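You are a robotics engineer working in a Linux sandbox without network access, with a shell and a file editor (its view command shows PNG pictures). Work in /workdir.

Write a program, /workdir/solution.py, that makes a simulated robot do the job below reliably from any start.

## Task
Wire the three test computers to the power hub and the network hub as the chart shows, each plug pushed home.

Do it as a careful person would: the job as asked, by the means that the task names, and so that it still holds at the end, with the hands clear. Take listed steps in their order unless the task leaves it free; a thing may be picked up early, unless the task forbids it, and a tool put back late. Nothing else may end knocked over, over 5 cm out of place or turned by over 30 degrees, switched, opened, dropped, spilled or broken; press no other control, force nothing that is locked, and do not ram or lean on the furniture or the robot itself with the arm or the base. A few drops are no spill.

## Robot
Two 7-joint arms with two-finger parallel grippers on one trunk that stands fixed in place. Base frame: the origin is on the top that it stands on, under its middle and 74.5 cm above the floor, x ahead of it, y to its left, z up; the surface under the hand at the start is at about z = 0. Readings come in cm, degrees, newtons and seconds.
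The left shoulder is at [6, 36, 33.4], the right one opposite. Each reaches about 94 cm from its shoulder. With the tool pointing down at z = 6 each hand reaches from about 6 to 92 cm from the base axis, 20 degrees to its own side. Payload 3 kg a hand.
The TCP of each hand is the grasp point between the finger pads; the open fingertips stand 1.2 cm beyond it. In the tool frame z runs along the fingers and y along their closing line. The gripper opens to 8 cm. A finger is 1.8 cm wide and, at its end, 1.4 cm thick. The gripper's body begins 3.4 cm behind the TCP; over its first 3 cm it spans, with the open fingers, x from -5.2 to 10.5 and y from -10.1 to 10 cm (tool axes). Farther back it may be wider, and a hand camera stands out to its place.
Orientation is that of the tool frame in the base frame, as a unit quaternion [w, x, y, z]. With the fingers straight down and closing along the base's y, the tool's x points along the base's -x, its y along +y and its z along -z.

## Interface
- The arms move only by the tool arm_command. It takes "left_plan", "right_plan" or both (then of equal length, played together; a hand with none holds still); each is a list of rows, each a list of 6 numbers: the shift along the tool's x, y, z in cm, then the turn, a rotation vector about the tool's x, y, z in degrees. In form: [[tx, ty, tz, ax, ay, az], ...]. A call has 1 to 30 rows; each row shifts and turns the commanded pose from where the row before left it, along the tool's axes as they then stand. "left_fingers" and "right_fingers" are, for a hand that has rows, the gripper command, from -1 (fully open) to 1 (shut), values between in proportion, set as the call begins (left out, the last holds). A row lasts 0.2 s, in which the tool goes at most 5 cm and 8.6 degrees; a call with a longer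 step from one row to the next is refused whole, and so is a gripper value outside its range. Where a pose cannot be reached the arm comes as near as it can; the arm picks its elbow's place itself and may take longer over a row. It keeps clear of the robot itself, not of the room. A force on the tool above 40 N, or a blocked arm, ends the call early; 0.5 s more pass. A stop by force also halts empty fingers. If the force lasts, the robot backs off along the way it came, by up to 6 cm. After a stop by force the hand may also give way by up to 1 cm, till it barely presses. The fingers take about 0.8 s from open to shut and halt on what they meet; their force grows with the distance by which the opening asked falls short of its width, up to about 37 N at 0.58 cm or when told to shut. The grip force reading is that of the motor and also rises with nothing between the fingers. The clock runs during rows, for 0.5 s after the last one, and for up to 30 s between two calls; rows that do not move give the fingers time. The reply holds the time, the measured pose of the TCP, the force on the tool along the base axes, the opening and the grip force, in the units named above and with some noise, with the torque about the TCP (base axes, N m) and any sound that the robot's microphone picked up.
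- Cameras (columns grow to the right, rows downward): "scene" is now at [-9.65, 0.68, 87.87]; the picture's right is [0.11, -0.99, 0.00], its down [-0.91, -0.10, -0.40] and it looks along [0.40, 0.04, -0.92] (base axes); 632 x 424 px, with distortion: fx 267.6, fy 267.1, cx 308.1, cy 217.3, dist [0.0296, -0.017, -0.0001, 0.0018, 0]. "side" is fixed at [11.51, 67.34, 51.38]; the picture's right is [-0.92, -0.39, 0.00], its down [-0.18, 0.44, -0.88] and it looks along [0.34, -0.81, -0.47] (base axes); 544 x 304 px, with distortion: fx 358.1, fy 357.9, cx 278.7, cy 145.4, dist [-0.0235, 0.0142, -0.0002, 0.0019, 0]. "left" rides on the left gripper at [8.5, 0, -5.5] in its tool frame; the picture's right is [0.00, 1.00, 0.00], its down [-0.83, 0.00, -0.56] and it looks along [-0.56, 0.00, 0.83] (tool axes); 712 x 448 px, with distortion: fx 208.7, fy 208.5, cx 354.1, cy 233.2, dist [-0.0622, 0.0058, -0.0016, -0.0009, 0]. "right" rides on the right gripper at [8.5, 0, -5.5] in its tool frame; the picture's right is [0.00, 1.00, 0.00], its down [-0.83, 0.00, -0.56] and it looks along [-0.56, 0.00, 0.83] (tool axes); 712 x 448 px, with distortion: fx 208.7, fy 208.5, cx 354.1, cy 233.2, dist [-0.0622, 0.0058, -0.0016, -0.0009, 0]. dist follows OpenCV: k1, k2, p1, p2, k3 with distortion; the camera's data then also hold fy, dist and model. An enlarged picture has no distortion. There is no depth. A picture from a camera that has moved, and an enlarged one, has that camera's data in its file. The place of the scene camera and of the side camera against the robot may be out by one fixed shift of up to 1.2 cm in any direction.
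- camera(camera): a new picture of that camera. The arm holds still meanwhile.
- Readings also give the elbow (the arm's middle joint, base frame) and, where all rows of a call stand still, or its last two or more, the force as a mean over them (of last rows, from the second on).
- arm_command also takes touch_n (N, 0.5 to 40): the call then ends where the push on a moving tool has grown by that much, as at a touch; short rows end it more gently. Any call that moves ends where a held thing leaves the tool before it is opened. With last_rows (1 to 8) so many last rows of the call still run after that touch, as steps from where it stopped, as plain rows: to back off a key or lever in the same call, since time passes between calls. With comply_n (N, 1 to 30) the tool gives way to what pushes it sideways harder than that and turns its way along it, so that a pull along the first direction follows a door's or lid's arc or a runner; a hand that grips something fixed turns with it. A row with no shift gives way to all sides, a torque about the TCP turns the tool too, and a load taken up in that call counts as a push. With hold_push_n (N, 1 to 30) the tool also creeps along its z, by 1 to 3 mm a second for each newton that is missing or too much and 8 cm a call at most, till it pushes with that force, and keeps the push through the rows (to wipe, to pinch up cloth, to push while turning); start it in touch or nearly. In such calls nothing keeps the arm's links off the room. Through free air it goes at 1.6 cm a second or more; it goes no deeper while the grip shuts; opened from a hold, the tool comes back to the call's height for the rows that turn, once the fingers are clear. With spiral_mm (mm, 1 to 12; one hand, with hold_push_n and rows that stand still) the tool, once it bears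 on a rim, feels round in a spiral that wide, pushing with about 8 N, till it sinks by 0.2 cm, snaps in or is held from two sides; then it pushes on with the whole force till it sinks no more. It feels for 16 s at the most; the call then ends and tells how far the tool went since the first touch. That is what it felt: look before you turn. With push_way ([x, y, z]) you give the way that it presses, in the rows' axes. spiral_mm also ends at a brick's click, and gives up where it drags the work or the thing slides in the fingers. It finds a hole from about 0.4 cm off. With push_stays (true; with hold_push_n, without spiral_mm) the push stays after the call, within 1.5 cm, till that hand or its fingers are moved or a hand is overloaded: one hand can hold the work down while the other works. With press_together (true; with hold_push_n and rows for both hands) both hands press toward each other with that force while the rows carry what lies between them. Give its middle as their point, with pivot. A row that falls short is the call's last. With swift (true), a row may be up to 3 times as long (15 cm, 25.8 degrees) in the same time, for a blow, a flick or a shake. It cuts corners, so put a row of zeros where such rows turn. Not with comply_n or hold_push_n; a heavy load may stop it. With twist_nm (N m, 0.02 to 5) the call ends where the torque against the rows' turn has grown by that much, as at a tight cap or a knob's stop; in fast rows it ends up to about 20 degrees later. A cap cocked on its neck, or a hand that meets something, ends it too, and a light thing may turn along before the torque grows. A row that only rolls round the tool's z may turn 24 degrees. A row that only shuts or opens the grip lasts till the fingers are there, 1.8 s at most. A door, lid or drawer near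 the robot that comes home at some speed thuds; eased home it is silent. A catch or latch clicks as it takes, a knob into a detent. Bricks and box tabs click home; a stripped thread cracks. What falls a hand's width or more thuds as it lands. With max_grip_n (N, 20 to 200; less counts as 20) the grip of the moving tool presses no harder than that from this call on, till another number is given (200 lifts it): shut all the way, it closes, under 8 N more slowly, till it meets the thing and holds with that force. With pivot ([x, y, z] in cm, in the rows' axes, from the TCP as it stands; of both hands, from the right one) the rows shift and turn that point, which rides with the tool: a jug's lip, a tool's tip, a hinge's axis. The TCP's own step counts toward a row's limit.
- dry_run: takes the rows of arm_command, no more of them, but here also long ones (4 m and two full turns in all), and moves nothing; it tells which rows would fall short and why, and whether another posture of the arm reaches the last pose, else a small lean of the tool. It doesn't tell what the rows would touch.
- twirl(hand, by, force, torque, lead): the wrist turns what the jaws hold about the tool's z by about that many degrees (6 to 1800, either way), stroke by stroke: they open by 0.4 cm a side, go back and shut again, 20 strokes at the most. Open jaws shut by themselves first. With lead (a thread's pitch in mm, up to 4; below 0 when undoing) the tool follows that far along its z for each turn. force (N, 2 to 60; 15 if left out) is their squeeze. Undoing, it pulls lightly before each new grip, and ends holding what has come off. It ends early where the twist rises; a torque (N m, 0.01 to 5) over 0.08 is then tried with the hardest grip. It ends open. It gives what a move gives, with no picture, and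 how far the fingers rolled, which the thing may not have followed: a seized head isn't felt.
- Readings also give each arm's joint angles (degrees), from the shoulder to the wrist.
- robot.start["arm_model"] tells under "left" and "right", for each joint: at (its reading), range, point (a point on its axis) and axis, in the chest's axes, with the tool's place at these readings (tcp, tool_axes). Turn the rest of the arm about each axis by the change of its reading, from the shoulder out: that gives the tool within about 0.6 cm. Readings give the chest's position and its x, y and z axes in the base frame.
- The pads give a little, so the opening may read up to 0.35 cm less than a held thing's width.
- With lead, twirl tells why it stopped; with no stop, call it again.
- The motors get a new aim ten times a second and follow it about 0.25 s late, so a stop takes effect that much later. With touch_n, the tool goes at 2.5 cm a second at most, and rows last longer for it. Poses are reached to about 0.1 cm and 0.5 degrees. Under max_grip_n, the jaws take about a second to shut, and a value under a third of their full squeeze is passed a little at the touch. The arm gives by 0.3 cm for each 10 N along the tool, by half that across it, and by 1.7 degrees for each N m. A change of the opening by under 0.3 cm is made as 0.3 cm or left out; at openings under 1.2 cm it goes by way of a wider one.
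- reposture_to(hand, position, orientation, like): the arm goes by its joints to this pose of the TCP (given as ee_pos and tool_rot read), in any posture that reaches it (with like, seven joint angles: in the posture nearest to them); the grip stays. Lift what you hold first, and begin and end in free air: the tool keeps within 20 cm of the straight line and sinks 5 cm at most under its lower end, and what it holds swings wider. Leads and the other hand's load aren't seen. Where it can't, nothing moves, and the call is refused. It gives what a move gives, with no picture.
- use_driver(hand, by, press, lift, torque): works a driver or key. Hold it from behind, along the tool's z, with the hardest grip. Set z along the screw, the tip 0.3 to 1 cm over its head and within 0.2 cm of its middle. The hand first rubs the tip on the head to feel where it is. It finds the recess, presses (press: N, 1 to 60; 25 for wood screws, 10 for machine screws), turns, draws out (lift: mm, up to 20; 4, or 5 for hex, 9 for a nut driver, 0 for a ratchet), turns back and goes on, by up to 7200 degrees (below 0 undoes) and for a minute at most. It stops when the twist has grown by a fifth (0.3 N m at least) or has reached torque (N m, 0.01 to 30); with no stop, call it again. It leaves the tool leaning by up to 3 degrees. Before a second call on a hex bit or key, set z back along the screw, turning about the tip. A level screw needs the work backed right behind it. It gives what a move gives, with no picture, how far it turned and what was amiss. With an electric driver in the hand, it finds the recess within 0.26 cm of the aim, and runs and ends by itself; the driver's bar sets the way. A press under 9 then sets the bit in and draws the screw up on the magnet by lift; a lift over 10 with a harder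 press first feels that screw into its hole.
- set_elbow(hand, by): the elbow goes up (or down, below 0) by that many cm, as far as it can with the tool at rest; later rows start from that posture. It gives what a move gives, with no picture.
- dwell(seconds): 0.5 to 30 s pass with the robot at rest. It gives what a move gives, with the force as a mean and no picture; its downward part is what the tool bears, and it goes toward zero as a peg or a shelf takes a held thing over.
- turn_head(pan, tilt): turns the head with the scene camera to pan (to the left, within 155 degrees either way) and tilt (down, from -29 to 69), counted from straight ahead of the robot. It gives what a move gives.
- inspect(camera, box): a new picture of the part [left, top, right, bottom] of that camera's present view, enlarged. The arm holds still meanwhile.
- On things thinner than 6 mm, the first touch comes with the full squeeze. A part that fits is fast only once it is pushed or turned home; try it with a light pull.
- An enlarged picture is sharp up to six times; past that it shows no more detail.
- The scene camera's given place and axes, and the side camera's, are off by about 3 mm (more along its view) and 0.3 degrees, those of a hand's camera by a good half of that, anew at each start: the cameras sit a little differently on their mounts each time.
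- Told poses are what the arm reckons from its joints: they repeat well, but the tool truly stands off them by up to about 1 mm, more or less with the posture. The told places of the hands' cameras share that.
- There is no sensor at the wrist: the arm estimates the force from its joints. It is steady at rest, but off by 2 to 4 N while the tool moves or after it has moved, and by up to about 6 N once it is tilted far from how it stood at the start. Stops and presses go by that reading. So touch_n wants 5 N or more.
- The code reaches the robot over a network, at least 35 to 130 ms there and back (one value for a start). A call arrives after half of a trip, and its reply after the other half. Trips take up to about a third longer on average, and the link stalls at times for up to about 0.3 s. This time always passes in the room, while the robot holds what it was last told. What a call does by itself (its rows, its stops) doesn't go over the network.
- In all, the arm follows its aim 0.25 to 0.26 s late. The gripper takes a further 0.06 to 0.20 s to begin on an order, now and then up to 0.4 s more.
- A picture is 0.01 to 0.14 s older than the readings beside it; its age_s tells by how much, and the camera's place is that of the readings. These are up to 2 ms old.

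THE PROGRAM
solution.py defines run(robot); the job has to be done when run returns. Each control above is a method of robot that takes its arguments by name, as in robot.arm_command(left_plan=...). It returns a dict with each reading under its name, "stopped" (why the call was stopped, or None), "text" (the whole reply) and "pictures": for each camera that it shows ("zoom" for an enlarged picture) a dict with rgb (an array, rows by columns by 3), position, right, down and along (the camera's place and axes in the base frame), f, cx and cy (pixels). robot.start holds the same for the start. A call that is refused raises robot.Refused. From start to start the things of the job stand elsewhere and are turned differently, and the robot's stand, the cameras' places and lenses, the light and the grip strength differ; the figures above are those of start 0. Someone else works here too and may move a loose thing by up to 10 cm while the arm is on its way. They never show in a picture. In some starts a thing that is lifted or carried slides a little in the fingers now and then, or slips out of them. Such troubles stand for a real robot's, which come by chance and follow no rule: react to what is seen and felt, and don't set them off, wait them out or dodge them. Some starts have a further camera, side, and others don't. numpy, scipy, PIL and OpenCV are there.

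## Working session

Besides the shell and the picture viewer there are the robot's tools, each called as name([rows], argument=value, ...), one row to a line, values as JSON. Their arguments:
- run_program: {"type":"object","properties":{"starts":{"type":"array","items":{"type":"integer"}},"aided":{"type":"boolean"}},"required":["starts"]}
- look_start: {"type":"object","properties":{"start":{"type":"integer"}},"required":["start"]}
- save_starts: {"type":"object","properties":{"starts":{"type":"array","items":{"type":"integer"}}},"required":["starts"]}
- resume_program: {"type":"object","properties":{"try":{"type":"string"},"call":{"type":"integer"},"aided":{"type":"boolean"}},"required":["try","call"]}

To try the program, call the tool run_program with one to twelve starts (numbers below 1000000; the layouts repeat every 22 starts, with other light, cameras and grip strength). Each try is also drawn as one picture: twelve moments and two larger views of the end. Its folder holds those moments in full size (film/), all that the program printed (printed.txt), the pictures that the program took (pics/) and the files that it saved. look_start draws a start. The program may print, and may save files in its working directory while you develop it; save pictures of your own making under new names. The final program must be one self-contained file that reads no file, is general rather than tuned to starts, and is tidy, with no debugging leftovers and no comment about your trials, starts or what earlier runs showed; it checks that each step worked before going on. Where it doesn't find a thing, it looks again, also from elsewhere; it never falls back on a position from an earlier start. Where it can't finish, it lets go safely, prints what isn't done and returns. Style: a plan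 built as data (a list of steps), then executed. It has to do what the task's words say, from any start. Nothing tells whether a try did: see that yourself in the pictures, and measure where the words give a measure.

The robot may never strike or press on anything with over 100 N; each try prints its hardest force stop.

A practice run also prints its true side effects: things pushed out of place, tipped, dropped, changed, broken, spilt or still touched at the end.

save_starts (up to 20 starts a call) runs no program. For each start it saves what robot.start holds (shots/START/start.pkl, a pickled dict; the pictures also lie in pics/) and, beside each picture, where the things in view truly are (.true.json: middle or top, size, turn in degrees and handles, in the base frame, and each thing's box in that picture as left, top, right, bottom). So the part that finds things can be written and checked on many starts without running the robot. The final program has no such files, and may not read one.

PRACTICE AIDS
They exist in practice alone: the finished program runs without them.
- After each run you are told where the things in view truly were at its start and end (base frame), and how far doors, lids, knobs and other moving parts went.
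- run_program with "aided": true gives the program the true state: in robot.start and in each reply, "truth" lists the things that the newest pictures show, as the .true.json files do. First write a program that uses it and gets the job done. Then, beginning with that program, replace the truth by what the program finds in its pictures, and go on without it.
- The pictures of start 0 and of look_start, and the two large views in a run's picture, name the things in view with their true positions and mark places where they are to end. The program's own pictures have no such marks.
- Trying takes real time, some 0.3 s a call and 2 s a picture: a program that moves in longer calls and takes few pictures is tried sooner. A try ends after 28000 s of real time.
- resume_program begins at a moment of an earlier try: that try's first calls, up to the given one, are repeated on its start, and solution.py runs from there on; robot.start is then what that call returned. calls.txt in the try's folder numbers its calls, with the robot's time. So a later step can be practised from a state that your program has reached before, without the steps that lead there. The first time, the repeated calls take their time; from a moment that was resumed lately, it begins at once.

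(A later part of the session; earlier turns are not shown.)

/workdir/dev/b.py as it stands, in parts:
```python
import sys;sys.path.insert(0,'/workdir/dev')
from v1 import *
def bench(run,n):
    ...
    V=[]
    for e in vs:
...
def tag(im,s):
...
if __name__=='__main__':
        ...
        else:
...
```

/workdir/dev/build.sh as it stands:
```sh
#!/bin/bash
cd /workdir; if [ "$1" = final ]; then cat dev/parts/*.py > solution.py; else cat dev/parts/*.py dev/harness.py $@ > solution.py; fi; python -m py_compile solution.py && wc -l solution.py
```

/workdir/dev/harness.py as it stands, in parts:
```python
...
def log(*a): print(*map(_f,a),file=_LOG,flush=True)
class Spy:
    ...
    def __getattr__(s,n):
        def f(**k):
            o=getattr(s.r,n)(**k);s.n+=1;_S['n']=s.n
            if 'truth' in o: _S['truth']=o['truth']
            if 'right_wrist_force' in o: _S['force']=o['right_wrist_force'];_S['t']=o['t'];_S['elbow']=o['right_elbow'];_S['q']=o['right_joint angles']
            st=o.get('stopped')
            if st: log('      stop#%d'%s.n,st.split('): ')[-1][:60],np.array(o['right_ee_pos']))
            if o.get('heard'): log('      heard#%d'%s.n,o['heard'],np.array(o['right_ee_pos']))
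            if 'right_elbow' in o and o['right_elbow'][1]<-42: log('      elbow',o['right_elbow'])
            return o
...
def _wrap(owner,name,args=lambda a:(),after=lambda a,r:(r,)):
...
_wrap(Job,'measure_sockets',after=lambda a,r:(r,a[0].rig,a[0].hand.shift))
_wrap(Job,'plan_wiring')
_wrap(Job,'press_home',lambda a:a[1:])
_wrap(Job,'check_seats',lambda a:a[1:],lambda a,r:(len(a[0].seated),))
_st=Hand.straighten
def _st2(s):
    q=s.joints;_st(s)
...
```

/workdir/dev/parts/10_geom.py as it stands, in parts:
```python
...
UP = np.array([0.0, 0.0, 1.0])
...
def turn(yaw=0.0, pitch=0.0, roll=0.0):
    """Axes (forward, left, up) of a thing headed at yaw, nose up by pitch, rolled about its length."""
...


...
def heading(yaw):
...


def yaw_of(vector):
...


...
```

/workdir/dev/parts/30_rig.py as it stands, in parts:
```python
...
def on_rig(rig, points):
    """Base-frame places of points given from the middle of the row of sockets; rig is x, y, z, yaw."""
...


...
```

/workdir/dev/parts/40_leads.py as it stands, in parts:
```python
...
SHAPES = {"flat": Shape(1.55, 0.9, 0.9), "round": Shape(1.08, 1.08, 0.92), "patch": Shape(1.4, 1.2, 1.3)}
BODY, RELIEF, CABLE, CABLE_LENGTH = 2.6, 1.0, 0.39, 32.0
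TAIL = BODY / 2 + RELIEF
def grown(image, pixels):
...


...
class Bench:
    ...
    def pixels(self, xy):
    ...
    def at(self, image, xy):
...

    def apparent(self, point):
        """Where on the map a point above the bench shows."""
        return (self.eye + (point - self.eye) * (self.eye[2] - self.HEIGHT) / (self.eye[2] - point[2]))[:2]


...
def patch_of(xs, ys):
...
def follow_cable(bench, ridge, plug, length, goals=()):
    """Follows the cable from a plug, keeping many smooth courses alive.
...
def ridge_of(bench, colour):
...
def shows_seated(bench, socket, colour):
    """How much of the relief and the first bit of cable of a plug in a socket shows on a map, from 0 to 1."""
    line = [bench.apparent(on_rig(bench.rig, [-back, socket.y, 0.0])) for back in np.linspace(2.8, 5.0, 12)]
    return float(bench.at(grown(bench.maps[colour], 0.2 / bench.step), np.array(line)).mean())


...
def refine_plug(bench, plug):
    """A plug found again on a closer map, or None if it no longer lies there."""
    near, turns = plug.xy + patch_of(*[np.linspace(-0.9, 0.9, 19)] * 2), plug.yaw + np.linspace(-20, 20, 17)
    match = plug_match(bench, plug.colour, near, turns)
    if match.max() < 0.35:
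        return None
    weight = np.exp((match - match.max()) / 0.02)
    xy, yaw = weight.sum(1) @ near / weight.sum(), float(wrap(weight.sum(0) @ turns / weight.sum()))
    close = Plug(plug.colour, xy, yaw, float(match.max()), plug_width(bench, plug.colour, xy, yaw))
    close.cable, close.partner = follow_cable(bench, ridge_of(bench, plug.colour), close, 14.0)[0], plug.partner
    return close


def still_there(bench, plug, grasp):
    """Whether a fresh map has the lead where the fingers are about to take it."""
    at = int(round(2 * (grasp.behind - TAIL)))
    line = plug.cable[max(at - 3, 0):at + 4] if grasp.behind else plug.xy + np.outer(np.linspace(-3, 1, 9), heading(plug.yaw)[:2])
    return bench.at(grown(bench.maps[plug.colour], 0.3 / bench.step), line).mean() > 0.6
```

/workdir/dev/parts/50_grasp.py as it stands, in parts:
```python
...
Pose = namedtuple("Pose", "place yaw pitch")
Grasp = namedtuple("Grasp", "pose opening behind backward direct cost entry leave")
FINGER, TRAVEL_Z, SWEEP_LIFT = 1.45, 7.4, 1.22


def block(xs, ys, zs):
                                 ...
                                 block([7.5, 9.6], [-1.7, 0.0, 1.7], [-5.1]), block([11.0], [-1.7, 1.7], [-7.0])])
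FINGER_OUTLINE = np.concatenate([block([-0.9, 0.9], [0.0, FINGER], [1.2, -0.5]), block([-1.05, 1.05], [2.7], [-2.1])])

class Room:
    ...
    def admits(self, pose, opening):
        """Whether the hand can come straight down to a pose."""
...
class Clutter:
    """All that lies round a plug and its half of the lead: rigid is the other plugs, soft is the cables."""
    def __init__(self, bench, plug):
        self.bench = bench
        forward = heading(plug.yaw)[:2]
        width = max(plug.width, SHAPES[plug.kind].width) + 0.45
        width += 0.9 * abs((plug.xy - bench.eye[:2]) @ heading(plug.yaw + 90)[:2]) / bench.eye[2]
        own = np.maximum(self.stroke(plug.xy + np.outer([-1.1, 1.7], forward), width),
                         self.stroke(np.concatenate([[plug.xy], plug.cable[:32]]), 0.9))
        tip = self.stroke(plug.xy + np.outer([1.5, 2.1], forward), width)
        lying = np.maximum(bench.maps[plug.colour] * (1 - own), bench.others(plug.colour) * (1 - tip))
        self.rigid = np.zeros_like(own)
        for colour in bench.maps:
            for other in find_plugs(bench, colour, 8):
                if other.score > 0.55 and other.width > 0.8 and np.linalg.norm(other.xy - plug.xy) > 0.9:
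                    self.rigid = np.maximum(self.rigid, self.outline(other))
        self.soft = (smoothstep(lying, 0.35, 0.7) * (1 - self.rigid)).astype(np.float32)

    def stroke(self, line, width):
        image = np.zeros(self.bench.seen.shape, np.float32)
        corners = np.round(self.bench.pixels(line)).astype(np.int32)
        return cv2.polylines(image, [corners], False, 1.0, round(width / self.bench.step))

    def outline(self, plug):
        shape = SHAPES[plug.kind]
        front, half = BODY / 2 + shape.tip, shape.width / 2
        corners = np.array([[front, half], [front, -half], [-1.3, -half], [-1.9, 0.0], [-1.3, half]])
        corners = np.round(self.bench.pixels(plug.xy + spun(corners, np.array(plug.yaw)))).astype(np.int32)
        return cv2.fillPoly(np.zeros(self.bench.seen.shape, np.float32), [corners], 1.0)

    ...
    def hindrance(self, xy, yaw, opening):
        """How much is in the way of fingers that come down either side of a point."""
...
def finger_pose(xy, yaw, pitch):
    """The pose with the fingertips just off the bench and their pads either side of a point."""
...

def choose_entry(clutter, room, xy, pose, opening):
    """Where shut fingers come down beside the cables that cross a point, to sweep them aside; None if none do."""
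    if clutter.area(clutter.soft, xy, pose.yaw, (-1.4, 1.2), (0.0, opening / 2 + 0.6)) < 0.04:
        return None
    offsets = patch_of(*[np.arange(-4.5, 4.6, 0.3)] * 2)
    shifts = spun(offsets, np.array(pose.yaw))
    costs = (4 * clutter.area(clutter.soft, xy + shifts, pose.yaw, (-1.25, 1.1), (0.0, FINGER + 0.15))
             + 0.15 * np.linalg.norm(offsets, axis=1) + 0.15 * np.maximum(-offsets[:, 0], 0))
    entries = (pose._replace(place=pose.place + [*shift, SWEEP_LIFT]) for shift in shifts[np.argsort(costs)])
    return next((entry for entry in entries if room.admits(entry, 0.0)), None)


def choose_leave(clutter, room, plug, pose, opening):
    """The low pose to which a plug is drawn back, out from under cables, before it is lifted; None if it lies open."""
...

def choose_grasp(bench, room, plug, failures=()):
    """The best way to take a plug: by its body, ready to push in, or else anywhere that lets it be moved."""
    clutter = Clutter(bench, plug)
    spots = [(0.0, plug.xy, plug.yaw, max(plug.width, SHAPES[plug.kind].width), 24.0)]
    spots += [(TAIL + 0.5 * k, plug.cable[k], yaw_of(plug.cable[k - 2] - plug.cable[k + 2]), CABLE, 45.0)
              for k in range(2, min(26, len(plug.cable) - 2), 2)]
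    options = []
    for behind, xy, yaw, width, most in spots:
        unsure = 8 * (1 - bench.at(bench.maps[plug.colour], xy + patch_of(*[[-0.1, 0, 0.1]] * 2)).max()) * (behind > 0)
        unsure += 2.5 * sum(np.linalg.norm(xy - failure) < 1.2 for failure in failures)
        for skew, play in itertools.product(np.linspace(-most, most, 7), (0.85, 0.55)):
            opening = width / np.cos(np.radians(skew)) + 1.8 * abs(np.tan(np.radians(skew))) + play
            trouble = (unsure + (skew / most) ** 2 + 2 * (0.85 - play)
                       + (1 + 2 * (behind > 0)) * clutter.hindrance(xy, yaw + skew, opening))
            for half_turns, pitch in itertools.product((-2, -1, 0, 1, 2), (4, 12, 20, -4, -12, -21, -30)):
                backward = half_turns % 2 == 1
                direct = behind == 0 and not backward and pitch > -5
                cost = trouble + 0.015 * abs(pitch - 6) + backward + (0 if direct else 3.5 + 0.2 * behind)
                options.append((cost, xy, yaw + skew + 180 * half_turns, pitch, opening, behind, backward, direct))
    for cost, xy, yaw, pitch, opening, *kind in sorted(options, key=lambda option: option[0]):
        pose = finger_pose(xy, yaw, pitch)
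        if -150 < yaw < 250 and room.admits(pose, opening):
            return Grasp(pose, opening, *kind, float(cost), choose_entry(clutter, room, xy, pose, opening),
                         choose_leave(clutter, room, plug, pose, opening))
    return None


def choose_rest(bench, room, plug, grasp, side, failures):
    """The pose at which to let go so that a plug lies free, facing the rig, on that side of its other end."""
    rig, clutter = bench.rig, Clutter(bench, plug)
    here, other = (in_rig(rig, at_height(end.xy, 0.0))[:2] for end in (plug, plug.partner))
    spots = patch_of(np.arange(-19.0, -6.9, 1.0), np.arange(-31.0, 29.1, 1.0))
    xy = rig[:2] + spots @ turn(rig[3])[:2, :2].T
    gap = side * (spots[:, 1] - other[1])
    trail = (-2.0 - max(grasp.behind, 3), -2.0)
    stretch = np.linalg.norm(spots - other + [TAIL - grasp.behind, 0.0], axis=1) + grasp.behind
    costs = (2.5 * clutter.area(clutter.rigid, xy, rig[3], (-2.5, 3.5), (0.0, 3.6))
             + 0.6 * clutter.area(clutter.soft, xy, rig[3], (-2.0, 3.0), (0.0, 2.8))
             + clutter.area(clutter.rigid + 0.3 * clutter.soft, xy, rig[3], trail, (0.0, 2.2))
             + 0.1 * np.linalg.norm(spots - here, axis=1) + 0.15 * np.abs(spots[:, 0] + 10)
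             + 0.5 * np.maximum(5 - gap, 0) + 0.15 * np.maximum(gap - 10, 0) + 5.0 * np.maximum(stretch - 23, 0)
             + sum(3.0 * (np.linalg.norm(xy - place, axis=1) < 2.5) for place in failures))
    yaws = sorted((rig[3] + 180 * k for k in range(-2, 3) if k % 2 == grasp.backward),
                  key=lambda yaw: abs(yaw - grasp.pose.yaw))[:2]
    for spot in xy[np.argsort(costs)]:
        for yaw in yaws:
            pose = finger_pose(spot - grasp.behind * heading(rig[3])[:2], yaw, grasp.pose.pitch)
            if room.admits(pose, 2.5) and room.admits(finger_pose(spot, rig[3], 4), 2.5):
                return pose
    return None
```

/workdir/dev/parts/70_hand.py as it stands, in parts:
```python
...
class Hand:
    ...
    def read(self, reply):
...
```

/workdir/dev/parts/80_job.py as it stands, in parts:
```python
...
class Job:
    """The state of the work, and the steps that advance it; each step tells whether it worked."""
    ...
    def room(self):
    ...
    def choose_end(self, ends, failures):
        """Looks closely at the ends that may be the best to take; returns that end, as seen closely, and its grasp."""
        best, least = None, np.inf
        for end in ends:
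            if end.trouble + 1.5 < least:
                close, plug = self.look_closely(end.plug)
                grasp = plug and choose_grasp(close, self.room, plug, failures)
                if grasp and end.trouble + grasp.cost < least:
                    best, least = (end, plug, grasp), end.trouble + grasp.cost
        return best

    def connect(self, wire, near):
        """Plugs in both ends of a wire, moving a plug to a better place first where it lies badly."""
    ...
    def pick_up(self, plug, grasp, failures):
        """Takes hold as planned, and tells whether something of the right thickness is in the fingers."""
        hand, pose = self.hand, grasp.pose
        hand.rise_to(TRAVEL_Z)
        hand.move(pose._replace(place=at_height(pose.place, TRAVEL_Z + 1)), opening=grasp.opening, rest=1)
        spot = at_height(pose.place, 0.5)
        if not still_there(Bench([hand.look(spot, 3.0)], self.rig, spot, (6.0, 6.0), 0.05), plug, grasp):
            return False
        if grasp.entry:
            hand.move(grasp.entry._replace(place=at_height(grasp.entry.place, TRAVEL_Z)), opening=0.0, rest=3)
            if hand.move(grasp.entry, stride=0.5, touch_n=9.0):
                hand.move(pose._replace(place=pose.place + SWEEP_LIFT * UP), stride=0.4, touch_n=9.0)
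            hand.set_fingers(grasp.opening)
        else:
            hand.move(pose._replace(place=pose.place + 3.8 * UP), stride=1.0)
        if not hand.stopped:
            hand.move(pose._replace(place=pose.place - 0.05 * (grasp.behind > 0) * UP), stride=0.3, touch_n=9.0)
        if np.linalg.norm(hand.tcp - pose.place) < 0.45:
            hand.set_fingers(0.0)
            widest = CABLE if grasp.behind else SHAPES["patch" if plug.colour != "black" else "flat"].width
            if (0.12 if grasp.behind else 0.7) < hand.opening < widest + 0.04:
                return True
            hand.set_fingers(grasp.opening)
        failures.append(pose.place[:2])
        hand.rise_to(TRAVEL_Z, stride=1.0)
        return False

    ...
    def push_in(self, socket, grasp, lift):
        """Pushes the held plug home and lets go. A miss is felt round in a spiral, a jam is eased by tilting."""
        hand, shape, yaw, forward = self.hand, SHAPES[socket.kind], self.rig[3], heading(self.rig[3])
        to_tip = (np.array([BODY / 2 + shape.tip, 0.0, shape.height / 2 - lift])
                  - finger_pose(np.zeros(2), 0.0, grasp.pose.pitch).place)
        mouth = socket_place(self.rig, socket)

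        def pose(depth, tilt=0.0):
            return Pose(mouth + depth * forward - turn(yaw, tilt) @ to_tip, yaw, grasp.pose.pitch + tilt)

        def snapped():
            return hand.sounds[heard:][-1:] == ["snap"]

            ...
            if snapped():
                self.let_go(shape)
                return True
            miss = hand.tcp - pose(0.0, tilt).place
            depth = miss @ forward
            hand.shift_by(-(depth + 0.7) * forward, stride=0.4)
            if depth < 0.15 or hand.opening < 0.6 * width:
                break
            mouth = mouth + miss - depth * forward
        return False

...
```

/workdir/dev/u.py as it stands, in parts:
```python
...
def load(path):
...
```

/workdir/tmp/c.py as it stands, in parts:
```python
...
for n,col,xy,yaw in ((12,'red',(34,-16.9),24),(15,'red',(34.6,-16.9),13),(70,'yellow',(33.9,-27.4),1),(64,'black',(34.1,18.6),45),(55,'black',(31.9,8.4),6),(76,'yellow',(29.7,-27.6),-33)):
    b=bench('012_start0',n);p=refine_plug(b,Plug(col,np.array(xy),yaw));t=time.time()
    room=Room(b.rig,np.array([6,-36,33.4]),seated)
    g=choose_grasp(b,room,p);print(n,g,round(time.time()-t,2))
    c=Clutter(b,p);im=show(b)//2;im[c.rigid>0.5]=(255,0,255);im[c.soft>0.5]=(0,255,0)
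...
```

View /workdir/tmp/a.png

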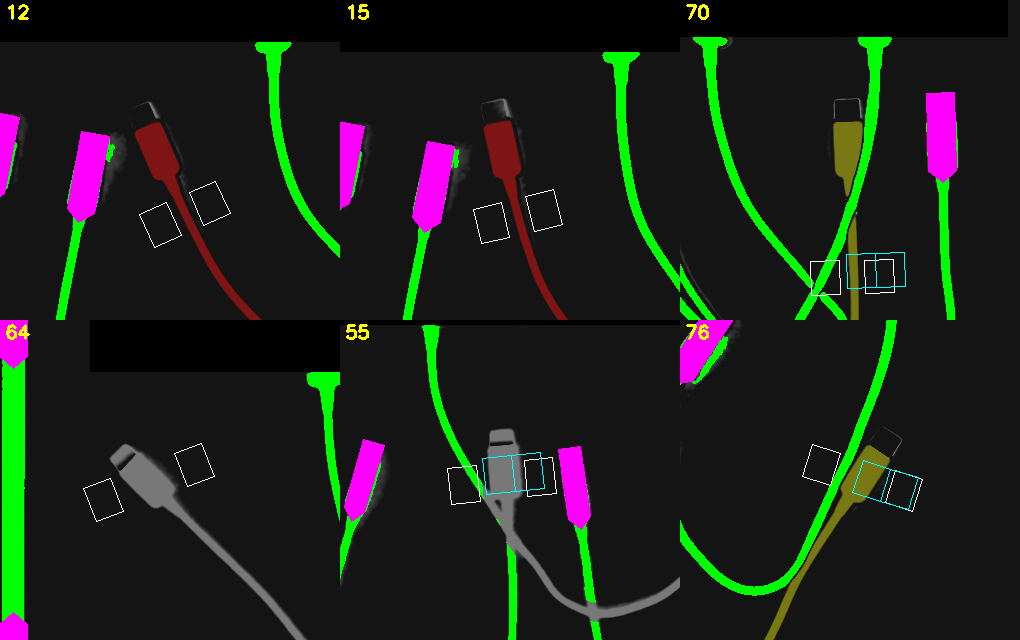

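```bash
cd /workdir && python - <<'EOF'
p='dev/parts/50_grasp.py';s=open(p).read()
s=s.replace('''FINGER_OUTLINE = np.concatenate([block([-0.9, 0.9], [0.0, FINGER], [1.2, -0.5]), block([-1.05, 1.05], [2.7], [-2.1])])''',
'''FINGER_OUTLINE = np.concatenate([block([-0.9, 0.9], [0.0, FINGER], [1.2, 0.3, -0.5, -1.0]),
                                 block([-1.05, 1.05], [2.7], [-2.1])])''')
s=s.replace('''def choose_entry(''','''def pushing_pose(rig, socket, pitch, behind, depth, tilt=0.0):
    """The pose that puts the tip of a plug, held so far behind its middle, so deep into a socket."""
    shape = SHAPES[socket.kind]
    to_tip = [behind + BODY / 2 + shape.tip, 0.0, shape.height / 2] - finger_pose(np.zeros(2), 0.0, pitch).place
    return Pose(on_rig(rig, [depth, socket.y, 0.0]) - turn(rig[3], tilt) @ to_tip, rig[3], pitch + tilt)


def choose_entry(''')
a=s.index('def choose_grasp(');b=s.index('def choose_rest(')
s=s[:a]+'''def choose_grasp(bench, room, plug, socket, failures):
    """The best way to take a plug: by its body, ready for its socket, or else anywhere that lets it be moved."""
    clutter, shape = Clutter(bench, plug), SHAPES[socket.kind]
    spots = [(behind, plug.xy - behind * heading(plug.yaw)[:2], plug.yaw, max(plug.width, shape.width), 24.0)
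             for behind in BODY_GRIPS]
    spots += [(TAIL + 0.5 * k, plug.cable[k], yaw_of(plug.cable[k - 2] - plug.cable[k + 2]), CABLE, 45.0)
              for k in range(2, min(26, len(plug.cable) - 2), 2)]
    ready = {(behind, pitch) for behind, pitch in itertools.product(BODY_GRIPS, PITCHES)
             if room.admits(pushing_pose(room.rig, socket, pitch, behind, shape.tip), shape.width)
             and room.admits(pushing_pose(room.rig, socket, pitch, behind, -0.9), shape.width)}
    options = []
    for behind, xy, yaw, width, most in spots:
        on_cable = behind > TAIL
        unsure = 8 * (1 - bench.at(bench.maps[plug.colour], xy + patch_of(*[[-0.1, 0, 0.1]] * 2)).max()) * on_cable
        unsure += 2.5 * sum(np.linalg.norm(xy - failure) < 1.4 for failure in failures)
        for skew, play in itertools.product(np.linspace(-most, most, 7), (0.85, 0.55)):
            opening = width / np.cos(np.radians(skew)) + 1.8 * abs(np.tan(np.radians(skew))) + play
            trouble = (unsure + (skew / most) ** 2 + 2 * (0.85 - play)
                       + (1 + 2 * on_cable) * clutter.hindrance(xy, yaw + skew, opening))
            for half_turns, pitch in itertools.product((-2, -1, 0, 1, 2), PITCHES):
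                backward = half_turns % 2 == 1
                direct = (behind, pitch) in ready and not backward
                cost = trouble + 0.015 * abs(pitch - 6) + backward + (0.6 * behind if direct else 3.5 + 0.2 * behind)
                options.append((cost, xy, yaw + skew + 180 * half_turns, pitch, opening, behind, backward, direct))
    for cost, xy, yaw, pitch, opening, *kind in sorted(options, key=lambda option: option[0]):
        pose = finger_pose(xy, yaw, pitch)
        if -150 < yaw < 250 and room.admits(pose, opening):
            return Grasp(pose, opening, *kind, float(cost), choose_entry(clutter, room, xy, pose, opening),
                         choose_leave(clutter, room, plug, pose, opening))
    return None


'''+s[b:]
s=s.replace("FINGER, TRAVEL_Z, SWEEP_LIFT = 1.45, 7.4, 1.22","FINGER, TRAVEL_Z, SWEEP_LIFT = 1.45, 7.4, 1.22\nBODY_GRIPS, PITCHES = (0.0, 0.7), (4, 12, 20, -4, -10, -16, -22, -30)")
open(p,'w').write(s)

p='dev/parts/40_leads.py';s=open(p).read()
s=s.replace('''    close.cable, close.partner = follow_cable(bench, ridge_of(bench, plug.colour), close, 14.0)[0], plug.partner
''','''    ridge = ridge_of(bench, plug.colour) * (0.6 + 0.4 * bench.stroke(plug.cable + xy - plug.xy, 1.8))
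    close.cable, close.partner = follow_cable(bench, ridge, close, 14.0)[0], plug.partner
''')
s=s.replace('''    def apparent(self, point):''','''    def stroke(self, line, width):
        """A map that is 1 along a line and 0 elsewhere."""
        corners = np.round(self.pixels(line)).astype(np.int32)
        return cv2.polylines(np.zeros(self.seen.shape, np.float32), [corners], False, 1.0, round(width / self.step))

    def apparent(self, point):''')
s=s.replace("line = plug.cable[max(at - 3, 0):at + 4] if grasp.behind else","line = plug.cable[max(at - 3, 0):at + 4] if at > 0 else")
s=s.replace("np.linspace(2.8, 5.0, 12)]","np.linspace(2.6, 4.2, 12)]").replace("grown(bench.maps[colour], 0.2 / bench.step), np.array(line)","grown(bench.maps[colour], 0.3 / bench.step), np.array(line)")
open(p,'w').write(s)
p='dev/parts/50_grasp.py';s=open(p).read()
a=s.index('    def stroke(self');b=s.index('    def outline(self')
s=s[:a]+s[b:]
s=s.replace("self.stroke(","bench.stroke(")
open(p,'w').write(s)

p='dev/parts/80_job.py';s=open(p).read()
s=s.replace("choose_grasp(close, self.room, plug, failures)","choose_grasp(close, self.room, plug, end.socket, failures)")
s=s.replace("0.05 * (grasp.behind > 0) * UP","0.05 * on_cable * UP")
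s=s.replace("        hand, pose = self.hand, grasp.pose\n","        hand, pose, on_cable = self.hand, grasp.pose, grasp.behind > TAIL\n")
s=s.replace("widest = CABLE if grasp.behind else","widest = CABLE if on_cable else").replace("(0.12 if grasp.behind else 0.7)","(0.12 if on_cable else 0.7)")
a=s.index('        hand, shape, yaw, forward = self.hand, SHAPES[socket.kind], self.rig[3]');b=s.index('        def snapped')
s=s[:a]+'''        hand, shape, forward, offset = self.hand, SHAPES[socket.kind], heading(self.rig[3]), lift * UP

        def pose(depth, tilt=0.0):
            planned = pushing_pose(self.rig, socket, grasp.pose.pitch, grasp.behind, depth, tilt)
            return planned._replace(place=planned.place + offset)

'''+s[b:]
s=s.replace("mouth = mouth + miss - depth * forward","offset = offset + miss - depth * forward")
open(p,'w').write(s)
EOF
dev/build.sh
sed -i 's/p=refine_plug(b,Plug(col,np.array(xy),yaw))/q=Plug(col,np.array(xy),yaw);q.cable=q.tail-np.outer(np.arange(20)*.5,heading(yaw)[:2]);p=refine_plug(b,q)/; s/g=choose_grasp(b,room,p)/g=choose_grasp(b,room,p,SOCKETS["NETWORK 2" if col!="black" else "POWER 1"],[])/' tmp/c.py; python tmp/c.py | cut -c1-250; python - <<'EOF'
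import pickle
s=pickle.load(open('/workdir/shots/0/start.pkl','rb'));m=s['arm_model']['right']
print(m['range']);print(m['point']);print(m['at'])
EOF
```

```text
1389 solution.py
12 Grasp(pose=Pose(place=array([ 30.947, -18.254,   1.378]), yaw=np.float64(23.773744143718343), pitch=-4), opening=np.float64(1.24), behind=3.3, backward=False, direct=False, cost=4.3100000000000005, entry=None, leave=None) 0.16
15 Grasp(pose=Pose(place=array([ 31.306, -17.611,   1.378]), yaw=np.float64(13.501932229908027), pitch=-4), opening=np.float64(1.24), behind=3.3, backward=False, direct=False, cost=4.3100000000000005, entry=None, leave=None) 0.15
70 Grasp(pose=Pose(place=array([ 33.255, -27.404,   1.453]), yaw=np.float64(0.8831009600654909), pitch=-10), opening=np.float64(2.25), behind=0.7, backward=False, direct=True, cost=2.257778127335012, entry=Pose(place=array([ 33.837, -26.195,   2.673]
64 Grasp(pose=Pose(place=array([33.209, 17.891,  1.545]), yaw=np.float64(28.893474139608458), pitch=20), opening=np.float64(3.0302451978020746), behind=0.7, backward=False, direct=True, cost=1.0744444444444443, entry=None, leave=None) 0.19
55 Grasp(pose=Pose(place=array([31.669,  8.36 ,  1.378]), yaw=np.float64(5.85613016162992), pitch=4), opening=np.float64(2.4), behind=0.0, backward=False, direct=True, cost=1.326530005093664, entry=Pose(place=array([32.029,  7.793,  2.598]), yaw=np.f
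76 Grasp(pose=Pose(place=array([ 29.311, -27.266,   1.559]), yaw=np.float64(-25.546263290255354), pitch=-22), opening=np.float64(2.560385849253127), behind=0.7, backward=False, direct=True, cost=2.2222581078093326, entry=Pose(place=array([ 29.193, -2
51 {'POWER 1': 0.0, 'POWER 2': 1.0, 'POWER 3': 0.0, 'red 5 V': 0.0, 'red NET': 0.0, 'yellow 5 V': 1.0, 'yellow NET': 0.0, 'blue 5 V': 0.0, 'blue NET': 0.0, 'NETWORK 1': 1.0, 'NETWORK 2': 0.0, 'NETWORK 3': 1.0}
69 {'POWER 1': 1.0, 'POWER 2': 0.95, 'POWER 3': 1.0, 'red 5 V': 1.0, 'red NET': 0.0, 'yellow 5 V': 1.0, 'yellow NET': 0.0, 'blue 5 V': 1.0, 'blue NET': 1.0, 'NETWORK 1': 1.0, 'NETWORK 2': 0.0, 'NETWORK 3': 1.0}
90 {'POWER 1': 1.0, 'POWER 2': 0.88, 'POWER 3': 1.0, 'red 5 V': 1.0, 'red NET': 0.0, 'yellow 5 V': 1.0, 'yellow NET': 0.0, 'blue 5 V': 1.0, 'blue NET': 1.0, 'NETWORK 1': 0.0, 'NETWORK 2': 1.0, 'NETWORK 3': 1.0}
[[-164.0, 164.0], [-99.0, 99.0], [-164.0, 164.0], [6.0, 174.0], [-164.0, 164.0], [-33.0, 179.0], [-209.0, 119.0]]
[[6.0, -36.0, 0.0], [6.0, -36.0, 0.0], [-3.14, -37.17, 30.23], [4.47, -35.05, 32.61], [41.08, -25.78, 21.82], [41.08, -25.78, 21.82], [49.67, -23.7, 11.16]]
[7.28, -16.95, 7.93, 134.88, 2.64, 61.74, 13.76]
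```

```bash
cd /workdir && cat > dev/s.py <<'EOF'
import sys,re,glob
for pat in sys.argv[1:]:
  for d in sorted(glob.glob(f'/workdir/runs/{pat}*')):
    L=open(d+'/log.txt').read().split('\n');print('==',d.split('/')[-1],open(d+'/printed.txt').read().strip()[-200:])
    n={'in':0,'sweep':0,'str':0,'spiral':0};look=g=''
    for l in L:
        s=l.strip()
        if 'look_closely' in s: look=s.split('-> ')[1]
        if 'choose_grasp' in s: g=s.split('-> ')[1]
        if 'chosen' in s: look,g=s.split('chosen ')[1],''
        if 'pick_up' in s and ' in[' in look+g: n['sweep']+=1
        if 'straighten' in s: n['str']+=1
        if 'push_in' in s and 'True' in s: n['in']+=1
        if re.search('pick_up -> False|put_down|push_in.*False|unroll',s): print(' ',s[:70],'|',look,g)
        elif re.search('pop|blocked|limit|connect.*False|press_home|elbow|grasp -> None|None\)|spiral|thud|error|choose_end -> None',s) and 'plan_wiring' not in s: print(' ',s[:130])
    print('  ',n)
EOF
python - <<'EOF'
p='/workdir/dev/harness.py';s=open(p).read()
s=s.replace("_wrap(Job,'plan_wiring')","_wrap(Job,'plan_wiring')\n_ce=Job.choose_end\ndef _ce2(s,*a):\n    r=_ce(s,*a);log('  #%d'%_S['n'],*(('chosen',r[1],r[2],r[0].socket) if r else ('choose_end -> None',)));return r\nJob.choose_end=_ce2")
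s=s.replace("            if o.get('heard')","            if 'spiral_mm' in k: log('      spiral#%d'%s.n,o['text'][:0],np.array(o['right_ee_pos']))\n            if o.get('heard')")
open(p,'w').write(s)
EOF
dev/build.sh
```

```text
1394 solution.py
```

run_program(starts=[0,2,4,6])

```text
start 0: the program ran to its end; ended at 1019 s after 550 calls; force stops 1, the hardest at 40 N; side effects: none; picture: runs/013_start0/film.png
truly, at the start (base frame, cm): power lead middle [22.8, 20.4, 0.3]; flat power plug middle [32.9, 19.6, 0.5], turned -108.0 degrees; round power plug middle [31.5, 15.2, 0.6], turned -108.0 degrees; power lead middle [21.8, 5.9, 0.3]; flat power plug middle [32.1, 8.2, 0.5], turned -85.0 degrees; round power plug middle [31.1, 4.7, 0.6], turned -81.0 degrees; power lead middle [24.3, -2.3, 0.3]; flat power plug middle [33.9, -0.8, 0.5], turned -91.0 degrees; round power plug middle [34.3, -4.4, 0.6], turned -91.0 degrees; red patch lead middle [22.7, -23.2, 0.3]; red patch plug middle [32.1, -19.0, 0.6], turned -79.0 degrees; red patch plug middle [33.0, -23.5, 0.6], turned -79.0 degrees; yellow patch lead middle [24.0, -30.2, 0.3]; yellow patch plug middle [34.0, -27.5, 0.6], turned -88.0 degrees; yellow patch plug middle [34.1, -32.1, 0.6], turned -88.0 degrees; blue patch lead middle [23.2, -9.1, 0.3]
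truly, at the end (base frame, cm): power lead middle [29.8, 8.6, 2.5]; flat power plug middle [39.2, 14.6, 4.2], turned -90.0 degrees; round power plug middle [39.2, 2.8, 4.2], turned -90.0 degrees; power lead middle [31.3, -2.4, 2.7]; flat power plug middle [39.2, 7.8, 4.2], turned -90.0 degrees; round power plug middle [39.2, -13.2, 4.2], turned -90.0 degrees; power lead middle [30.4, 2.8, 2.2]; flat power plug middle [39.1, 11.2, 4.2], turned -90.0 degrees; round power plug middle [39.2, -5.2, 4.2], turned -90.0 degrees; red patch lead middle [31.4, -11.5, 2.5]; red patch plug middle [39.3, -0.8, 4.2], turned -90.0 degrees; red patch plug middle [39.3, -21.8, 4.2], turned -90.0 degrees; yellow patch lead middle [31.0, -16.9, 2.4]; yellow patch plug middle [39.3, -8.8, 4.2], turned -89.0 degrees; yellow patch plug middle [39.3, -25.0, 4.2], turned -95.0 degrees; blue patch lead middle [33.2, -18.6, 3.6]
All six leads are in as the chart shows.

start 2: the program ran to its end; ended at 779 s after 451 calls; force stops 1, the hardest at 40 N; side effects: none; picture: runs/013_start2/film.png
truly, at the start (base frame, cm): power lead middle [23.8, 25.7, 0.3]; flat power plug middle [33.7, 24.2, 0.5], turned -112.0 degrees; round power plug middle [32.0, 19.9, 0.6], turned -112.0 degrees; power lead middle [24.3, 8.5, 0.3]; flat power plug middle [33.5, 12.6, 0.5], turned -79.0 degrees; round power plug middle [34.4, 8.1, 0.6], turned -79.0 degrees; power lead middle [21.6, -4.6, 0.3]; flat power plug middle [30.0, 1.0, 0.5], turned -69.0 degrees; round power plug middle [31.6, -3.3, 0.6], turned -70.0 degrees; red patch lead middle [25.2, -18.8, 0.3]; red patch plug middle [35.6, -18.3, 0.6], turned -101.0 degrees; red patch plug middle [34.7, -22.8, 0.6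], turned -101.0 degrees; yellow patch lead middle [24.8, -32.7, 0.3]; yellow patch plug middle [35.1, -33.4, 0.6], turned -107.0 degrees; yellow patch plug middle [33.7, -37.8, 0.6], turned -107.0 degrees; blue patch lead middle [23.1, -12.4, 0.3]
truly, at the end (base frame, cm): power lead middle [30.9, -3.0, 3.0]; flat power plug middle [39.0, 7.7, 4.3], turned -86.0 degrees; round power plug middle [39.2, -13.2, 4.2], turned -91.0 degrees; power lead middle [30.1, 7.8, 2.6]; flat power plug middle [39.1, 14.6, 4.2], turned -90.0 degrees; round power plug middle [39.2, 2.8, 4.2], turned -90.0 degrees; power lead middle [30.3, 3.0, 2.4]; flat power plug middle [39.1, 11.2, 4.2], turned -90.0 degrees; round power plug middle [39.2, -5.2, 4.2], turned -90.0 degrees; red patch lead middle [31.0, -11.4, 2.4]; red patch plug middle [39.4, -0.8, 4.2], turned -90.0 degrees; red patch plug middle [39.3, -21.7, 4.2], turned -92.0 degrees; yellow patch lead middle [30.7, -18.2, 2.5]; yellow patch plug middle [39.4, -8.8, 4.2], turned -90.0 degrees; yellow patch plug middle [39.4, -25.2, 4.2], turned -90.0 degrees; blue patch lead middle [31.8, -20.5, 3.1]
All six leads are in as the chart shows.

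start 4: the program ran to its end; ended at 880 s after 619 calls; force stops 1, the hardest at 40 N; side effects: none; picture: runs/013_start4/film.png
truly, at the start (base frame, cm): power lead middle [31.4, 17.2, 0.3]; flat power plug middle [41.4, 15.7, 0.5], turned -111.0 degrees; round power plug middle [39.8, 11.4, 0.6], turned -111.0 degrees; power lead middle [31.9, 3.6, 0.3]; flat power plug middle [41.8, 5.8, 0.5], turned -91.0 degrees; round power plug middle [41.7, 1.2, 0.6], turned -91.0 degrees; power lead middle [28.6, -9.4, 0.3]; flat power plug middle [38.0, -5.7, 0.5], turned -82.0 degrees; round power plug middle [38.7, -10.2, 0.6], turned -82.0 degrees; red patch lead middle [24.5, -24.6, 0.3]; red patch plug middle [34.9, -24.0, 0.6], turned -99.0 degrees; red patch plug middle [34.1, -28.5, 0.6], turned -99.0 degrees; yellow patch lead middle [29.3, -40.8, 0.3]; yellow patch plug middle [38.5, -36.2, 0.6], turned -76.0 degrees; yellow patch plug middle [39.6, -40.7, 0.6], turned -76.0 degrees; blue patch lead middle [25.0, -16.2, 0.3]
truly, at the end (base frame, cm): power lead middle [33.5, -3.2, 3.4]; flat power plug middle [37.8, 4.1, 0.6], turned 134.0 degrees; round power plug middle [44.2, -2.2, 4.2], turned 75.0 degrees; power lead middle [36.5, -6.7, 2.5]; flat power plug middle [44.1, 2.8, 4.2], turned -90.0 degrees; round power plug middle [44.2, -18.2, 4.2], turned -91.0 degrees; power lead middle [38.2, -1.8, 1.7]; flat power plug middle [44.1, 9.6, 4.2], turned -90.0 degrees; round power plug middle [44.6, -15.4, 0.6], turned -157.0 degrees; red patch lead middle [36.0, -16.4, 2.3]; red patch plug middle [44.2, -5.8, 4.1], turned -89.0 degrees; red patch plug middle [44.4, -26.8, 4.2], turned -90.0 degrees; yellow patch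 lead middle [41.7, -11.9, 3.4]; yellow patch plug middle [40.5, -2.9, 2.9], turned -154.0 degrees; yellow patch plug middle [44.4, -9.1, 2.1], turned 126.0 degrees; blue patch lead middle [35.0, -28.0, 2.0]
Not done: POWER 2 to yellow 5 V.
Not done: yellow NET to NETWORK 2.

start 6: the program ran to its end; ended at 1354 s after 927 calls; force stops 0; side effects: none; picture: runs/013_start6/film.png
truly, at the start (base frame, cm): power lead middle [27.8, 16.9, 0.3]; flat power plug middle [37.5, 19.8, 0.5], turned -86.0 degrees; round power plug middle [37.8, 15.2, 0.6], turned -86.0 degrees; power lead middle [25.6, 8.1, 0.3]; flat power plug middle [35.7, 8.5, 0.5], turned -101.0 degrees; round power plug middle [34.9, 4.0, 0.6], turned -101.0 degrees; power lead middle [27.0, -4.1, 0.4]; flat power plug middle [37.0, -0.7, 0.5], turned -80.0 degrees; round power plug middle [36.6, -5.5, 0.6], turned -83.0 degrees; red patch lead middle [25.8, -17.8, 0.3]; red patch plug middle [35.8, -20.4, 0.6], turned -118.0 degrees; red patch plug middle [33.7, -24.5, 0.6], turned -118.0 degrees; yellow patch lead middle [27.6, -38.2, 0.3]; yellow patch plug middle [35.9, -32.2, 0.6], turned -67.0 degrees; yellow patch plug middle [37.7, -36.4, 0.6], turned -67.0 degrees; blue patch lead middle [30.4, -8.1, 0.3]
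truly, at the end (base frame, cm): power lead middle [34.8, 8.7, 2.5]; flat power plug middle [44.1, 14.6, 4.2], turned -90.0 degrees; round power plug middle [44.2, 2.8, 4.2], turned -90.0 degrees; power lead middle [36.3, -2.0, 2.3]; flat power plug middle [44.1, 7.8, 4.2], turned -90.0 degrees; round power plug middle [44.1, -13.2, 4.1], turned -91.0 degrees; power lead middle [36.1, 1.4, 2.1]; flat power plug middle [44.1, 11.2, 4.2], turned -90.0 degrees; round power plug middle [44.2, -5.2, 4.2], turned -90.0 degrees; red patch lead middle [36.0, -13.9, 3.7]; red patch plug middle [41.4, -1.3, 1.0], turned -67.0 degrees; red patch plug middle [43.7, -18.6, 1.4], turned 131.0 degrees; yellow patch lead middle [37.6, -17.4, 4.0]; yellow patch plug middle [44.4, -8.8, 4.2], turned -90.0 degrees; yellow patch plug middle [44.3, -25.2, 4.2], turned -90.0 degrees; blue patch lead middle [36.8, -18.7, 3.7]
Not done: blue NET to NETWORK 3.
Not done: red NET to NETWORK 1.
```

```bash
cd /workdir; python dev/s.py 013_start0 013_start2 | cut -c1-220
```

```text
== 013_start0 All six leads are in as the chart shows.
  stop#89 the force on the tool passed its limit at 40 N (the readings [ 30.91 -18.18   1.35]
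  #94 put_down P([24.1 -8.9  1.4] y-0 p-4) 0.00 -> | <red patch [ 34.  -16.9] y23 s1.00 w1.45> G([ 30.9 -18.2   1.4] y23 p-4 o1.2 b3.3 c4.3) red NET 
  #154 put_down P([ 29.9 -12.9   1.5] y-0 p12) 0.00 -> | <blue patch [38.2 -6.6] y46 s0.77 w1.45> G([35.6 -9.1  1.5] y15 p12 o2.3 b3.3 c4.7) leave blue NET 
  spiral#174  [ 38.25 -16.79   5.24]
  spiral#180  [ 38.18 -16.68   4.93]
  spiral#186  [ 38.27 -16.85   5.56]
  spiral#192  [ 38.33 -16.72   4.59]
  spiral#198  [ 38.39 -16.83   5.82]
  #199 push_in blue NET -> False | <blue patch [ 34.4 -13.1] y14 s1.00 w1.55> G([ 34.  -13.2   1.5] y14 p12 o2.4 b0.0 direct c0.1) blue NET 
  #204 put_down P([ 33.2 -16.    1.5] y-0 p12) 0.00 -> | <blue patch [ 34.4 -13.1] y14 s1.00 w1.55> G([ 34.  -13.2   1.5] y14 p12 o2.4 b0.0 direct c0.1) blue NET 
  stop#206 the arm was blocked (forearm on something outside); the comm [ 32.84 -13.79  16.43]
  elbow (10.99 -43.20 64.90)
  #209 choose_end -> None
  spiral#227  [ 38.34 -16.65   5.42]
  spiral#233  [ 38.35 -16.84   4.92]
  spiral#239  [ 38.38 -16.75   5.64]
  spiral#245  [ 38.42 -16.78   4.75]
  spiral#251  [ 38.39 -16.75   5.63]
  #252 push_in blue NET -> False | <blue patch [ 33.6 -16.2] y4 s1.00 w1.54> G([ 33.4 -16.2   1.4] y4 p4 o2.4 b0.0 direct c0.0) blue NET 
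  #257 put_down P([ 33.3 -17.    1.4] y-0 p4) 0.00 -> | <blue patch [ 33.6 -16.2] y4 s1.00 w1.54> G([ 33.4 -16.2   1.4] y4 p4 o2.4 b0.0 direct c0.0) blue NET 
  spiral#277  [ 38.47 -16.81   5.45]
  spiral#283  [ 38.4  -16.79   4.91]
  spiral#289  [ 38.4  -16.89   5.72]
  spiral#295  [ 38.55 -16.9    4.72]
  spiral#301  [ 38.44 -16.83   5.85]
  #302 push_in blue NET -> False | <blue patch [ 33.6 -16.9] y-0 s1.00 w1.49> G([ 33.4 -16.9   1.4] y-0 p4 o2.3 b0.0 direct c0.0) blue NET 
  #307 put_down P([ 33.3 -17.    1.4] y-0 p4) 0.00 -> | <blue patch [ 33.6 -16.9] y-0 s1.00 w1.49> G([ 33.4 -16.9   1.4] y-0 p4 o2.3 b0.0 direct c0.0) blue NET 
  spiral#327  [ 38.36 -16.87   5.16]
  spiral#333  [ 38.39 -16.81   4.92]
  spiral#339  [ 38.3  -16.83   5.32]
  #385 put_down P([27.7  1.1  1.5] y-0 p20) 0.00 -> | <black flat [36.9 10.5] y60 s0.81 w1.70> G([33.7  5.8  1.5] y26 p20 o2.3 b5.3 c5.2) leave POWER 3 
  stop#387 the arm was blocked (upper arm on something outside); the co [29.77 -3.48 22.74]
  elbow (20.00 -46.01 61.21)
  stop#388 the arm was blocked (upper arm on something outside); the co [29.74 -3.41 23.01]
  elbow (19.89 -46.00 61.22)
  elbow (35.80 -43.00 44.80)
  spiral#405  [38.74  7.79  5.34]
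  stop#413 the arm was blocked (upper arm on something outside); the co [36.47  3.93 18.06]
  elbow (36.48 -43.91 42.10)
  stop#414 the arm was blocked (upper arm on something outside); the co [36.93  4.98 22.16]
  elbow (35.31 -43.90 45.40)
  #423 pick_up -> False 2.00 13.16 | <black round [31.5 15.3] y-17 s0.97 w0.96> G([31.3 15.4  1.4] y-17 p4 o1.9 b0.0 direct c0.0) red 5 V 
  stop#424 the arm was blocked (upper arm on something outside); the co [33.88  4.08 24.4 ]
  elbow (36.39 -44.00 42.18)
  stop#425 the arm was blocked (upper arm on something outside); the co [34.53  4.65 27.07]
  elbow (35.79 -43.99 44.21)
  #501 pick_up -> False 1.21 5.81 | <yellow patch [ 36.5 -27.7] y-51 s0.96 w1.45> G([ 27.6 -19.8   1.5] y-14 p-16 o1.2 b12.3 c9.1) in[-1.6  2.2] yellow NET 
  #521 put_down P([ 21.3 -12.9   1.5] y-0 p-16) 0.00 -> | <yellow patch [ 36.7 -27.7] y-48 s0.89 w1.35> G([ 27.2 -20.3   1.5] y15 p-16 o2.3 b12.3 c9.3) in[-0.3 -0.1] leave yellow NET 
   {'in': 12, 'sweep': 4, 'str': 18, 'spiral': 0}
== 013_start2 All six leads are in as the chart shows.
  elbow (9.10 -42.99 65.21)
  stop#132 the arm was blocked (forearm on something outside); the comm [ 35.29 -18.41   2.34]
  elbow (26.40 -43.18 57.90)
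  #133 pick_up -> False 2.30 5.93 | <red patch [ 35.6 -18.4] y-5 s1.00 w1.45> G([ 35.2 -18.4   1.5] y-5 p12 o2.3 b0.0 direct c0.1) red NET 
  spiral#172  [ 38.58 -28.62   4.91]
  spiral#178  [ 38.23 -28.56   4.59]
  #201 put_down P([ 27.8 -11.    1.5] y0 p12) 0.00 -> | <blue patch [37.9 -4.8] y60 s0.50 w-0.00> G([34.7 -9.3  1.5] y21 p12 o2.3 b5.3 c5.1) leave blue NET 
  spiral#221  [ 38.46 -16.8    5.13]
  spiral#227  [ 38.26 -16.79   4.77]
  spiral#233  [ 38.27 -16.76   5.17]
  spiral#239  [ 37.94 -16.76   4.44]
  spiral#245  [ 38.18 -16.76   5.39]
  #246 push_in blue NET -> False | <blue patch [ 31.5 -10.2] y48 s1.00 w1.55> G([ 31.3 -10.4   1.5] y48 p12 o2.4 b0.0 direct c0.1) blue NET 
  #251 put_down P([ 32.1 -12.    1.5] y0 p12) 0.00 -> | <blue patch [ 31.5 -10.2] y48 s1.00 w1.55> G([ 31.3 -10.4   1.5] y48 p12 o2.4 b0.0 direct c0.1) blue NET 
  #288 put_down P([ 29.3 -18.    1.5] y0 p-16) 0.00 -> | <yellow patch [ 34.9 -33.4] y-17 s1.00 w1.44> G([ 31.8 -32.5   1.5] y-17 p-16 o1.2 b3.3 c4.5) yellow NET 
  #323 pick_up -> False 3.20 5.98 | <yellow patch [ 32.6 -16. ] y38 s0.78 w0.15> G([ 31.9 -16.5   1.4] y14 p4 o3.2 b0.7 direct c3.4) in[-0.5  2. ] yellow NET 
  #337 pick_up -> False 3.20 5.91 | <yellow patch [ 33.6 -16.7] y32 s1.00 w1.44> G([ 32.7 -17.1   1.4] y8 p4 o3.2 b0.7 direct c5.9) in[-0.2  1.2] yellow NET 
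  #351 pick_up -> False 2.88 5.87 | <yellow patch [ 34.2 -16.3] y31 s1.00 w1.49> G([ 33.9 -16.4   1.5] y15 p12 o2.9 b0.0 direct c1.8) in[-0.2  0.9] yellow NET 
  spiral#374  [37.21 -8.73  5.03]
  spiral#424  [38.84  7.77  5.54]
  spiral#430  [38.95  7.86  5.21]
  spiral#436  [38.92  7.74  5.73]
  stop#442 the force on the tool passed its limit at 40 N (the readings [39.18  7.81  5.15]
  spiral#442  [39.18  7.81  5.15]
  stop#446 the arm was blocked (forearm on something outside); the comm [32.26 -6.7  34.15]
  elbow (12.71 -45.18 64.00)
  stop#447 the arm was blocked; the commanded pose is now the measured  [32.19 -6.73 34.28]
  elbow (12.60 -45.19 64.01)
  elbow (12.60 -45.19 64.01)
  stop#451 the arm was blocked; the commanded pose is now the measured  [32.28 -6.73 33.9 ]
  elbow (12.50 -45.21 64.12)
   {'in': 12, 'sweep': 5, 'str': 15, 'spiral': 0}/workdir/dev/s.py:15: SyntaxWarning: invalid escape sequence '\)'
  elif re.search('pop|blocked|limit|connect.*False|press_home|elbow|grasp -> None|None\)|spiral|thud|error|choose_end -> None',s) and 'plan_wiring' not in s: print(' ',s[:130])
```

```bash
cd /workdir && sed -i "s/re.search('pop/re.search(r'pop/" dev/s.py; grep straighten runs/013_start0/log.txt | cut -c17-120 | head -20; awk '/#30[7-9]/,/connect blue/' runs/013_start0/log.txt | cut -c1-110 | tail -18; grep -n "still_there" runs/013_start0/log.txt | sed -n 7,13p
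```

```text
 [ 14. -20.  22. 132.  21.  89.  30.] [ 50. -19. -10. 132.  13.  86.  38.]
 [ 58. -19. -17. 132.  11.  85.  40.] [ 51. -19. -10. 132.  13.  86.  38.]
 [ 64. -21. -22. 134.  10.  84.  42.] [ 50. -20. -10. 133.  13.  85.  38.]
 [ 59. -20. -18. 132.  11.  85.  41.] [ 52. -19. -12. 132.  13.  85.  39.]
 [ 59. -20. -18. 133.  11.  85.  40.] [ 50. -19. -10. 133.  13.  86.  38.]
 [ 67. -21. -25. 132.   9.  85.  43.] [ 50. -19. -10. 132.  13.  86.  38.]
 [ 145.   43. -121.  129.   40.  104.    9.] [ 40. -18.  -0. 132.  15.  86.  36.]
 [ 81. -22. -48. 164. -33.  34.  64.] [ 37. -16.   4. 166.  -3.  28.  42.]
 [ 17.  -0.  27. 113.  17.  86.  40.] [ 17.  -1.  27. 113.  17.  86.  40.]
 [134.  14. -95. 112.  28.  91.  31.] [ 66.  -0. -22. 113.  17.  86.  40.]
 [ 146.   43. -121.  129.   40.  104.    8.] [ 40. -19.  -0. 132.  15.  86.  36.]
 [118. -35. -66. 150. -38.  54.  82.] [118. -35. -66. 150. -38.  54.  81.]
 [150. -75. -87. 132. -81.  83. 102.] [149. -69. -84. 131. -76.  79. 103.]
 [150. -76. -81. 125. -58.  87.  98.] [150. -73. -79. 123. -55.  85.  97.]
 [ 146.   43. -122.  130.   40.  104.    8.] [ 40. -19.  -1. 133.  15.  86.  36.]
 [ 63. -21. -21. 133.  10.  84.  42.] [ 51. -20. -11. 133.  13.  85.  39.]
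 [ 56. -20. -16. 132.  12.  85.  40.] [ 50. -19. -10. 132.  13.  86.  38.]
 [ 54. -19. -13. 132.  12.  85.  39.] [ 51. -19. -10. 132.  13.  85.  38.]
  #314 look_closely -> (B35 <blue patch [ 33.6 -16.8] y-1 s1.00 w1.49>)
  #314 choose_grasp -> G([ 33.4 -16.8   1.4] y-1 p4 o2.3 b0.0 direct c0.0)
  #314 chosen <blue patch [ 33.6 -16.8] y-1 s1.00 w1.49> G([ 33.4 -16.8   1.4] y-1 p4 o2.3 b0.0 direct c0.0) b
  #316 still_there B36 -> True
  #319 pick_up -> True 1.34 -0.01
      stop#325 the force on the tool changed by as much as was asked; the c [ 38.33 -16.82   5.09]
      stop#327 it sank and bears again, or is held from two sides; the comm [ 38.36 -16.87   5.16]
      spiral#327  [ 38.36 -16.87   5.16]
      stop#331 the force on the tool changed by as much as was asked; the c [ 38.32 -16.8    4.86]
      stop#333 it sank and bears again, or is held from two sides; the comm [ 38.39 -16.81   4.92]
      spiral#333  [ 38.39 -16.81   4.92]
      stop#337 the force on the tool changed by as much as was asked; the c [ 38.34 -16.84   5.4 ]
      stop#339 it sank and bears again, or is held from two sides; the comm [ 38.3  -16.83   5.32]
      spiral#339  [ 38.3  -16.83   5.32]
      stop#343 the force on the tool changed by as much as was asked; the c [ 39.09 -16.82   4.55]
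      heard#343 snap [ 39.09 -16.82   4.55]
  #346 push_in blue NET -> True
  #346 connect blue NET-NETWORK 3 -> True t=695 
72:  #145 still_there B23 -> True
80:  #163 still_there B26 -> True
108:  #216 still_there B30 -> True
130:  #266 still_there B33 -> True
154:  #316 still_there B36 -> True
177:  #357 still_there B40 -> True
185:  #376 still_there B43 -> True
```

```bash
cd /workdir && python dev/b.py 013_start0 22 25 26 33
```

```text
(no output)
```

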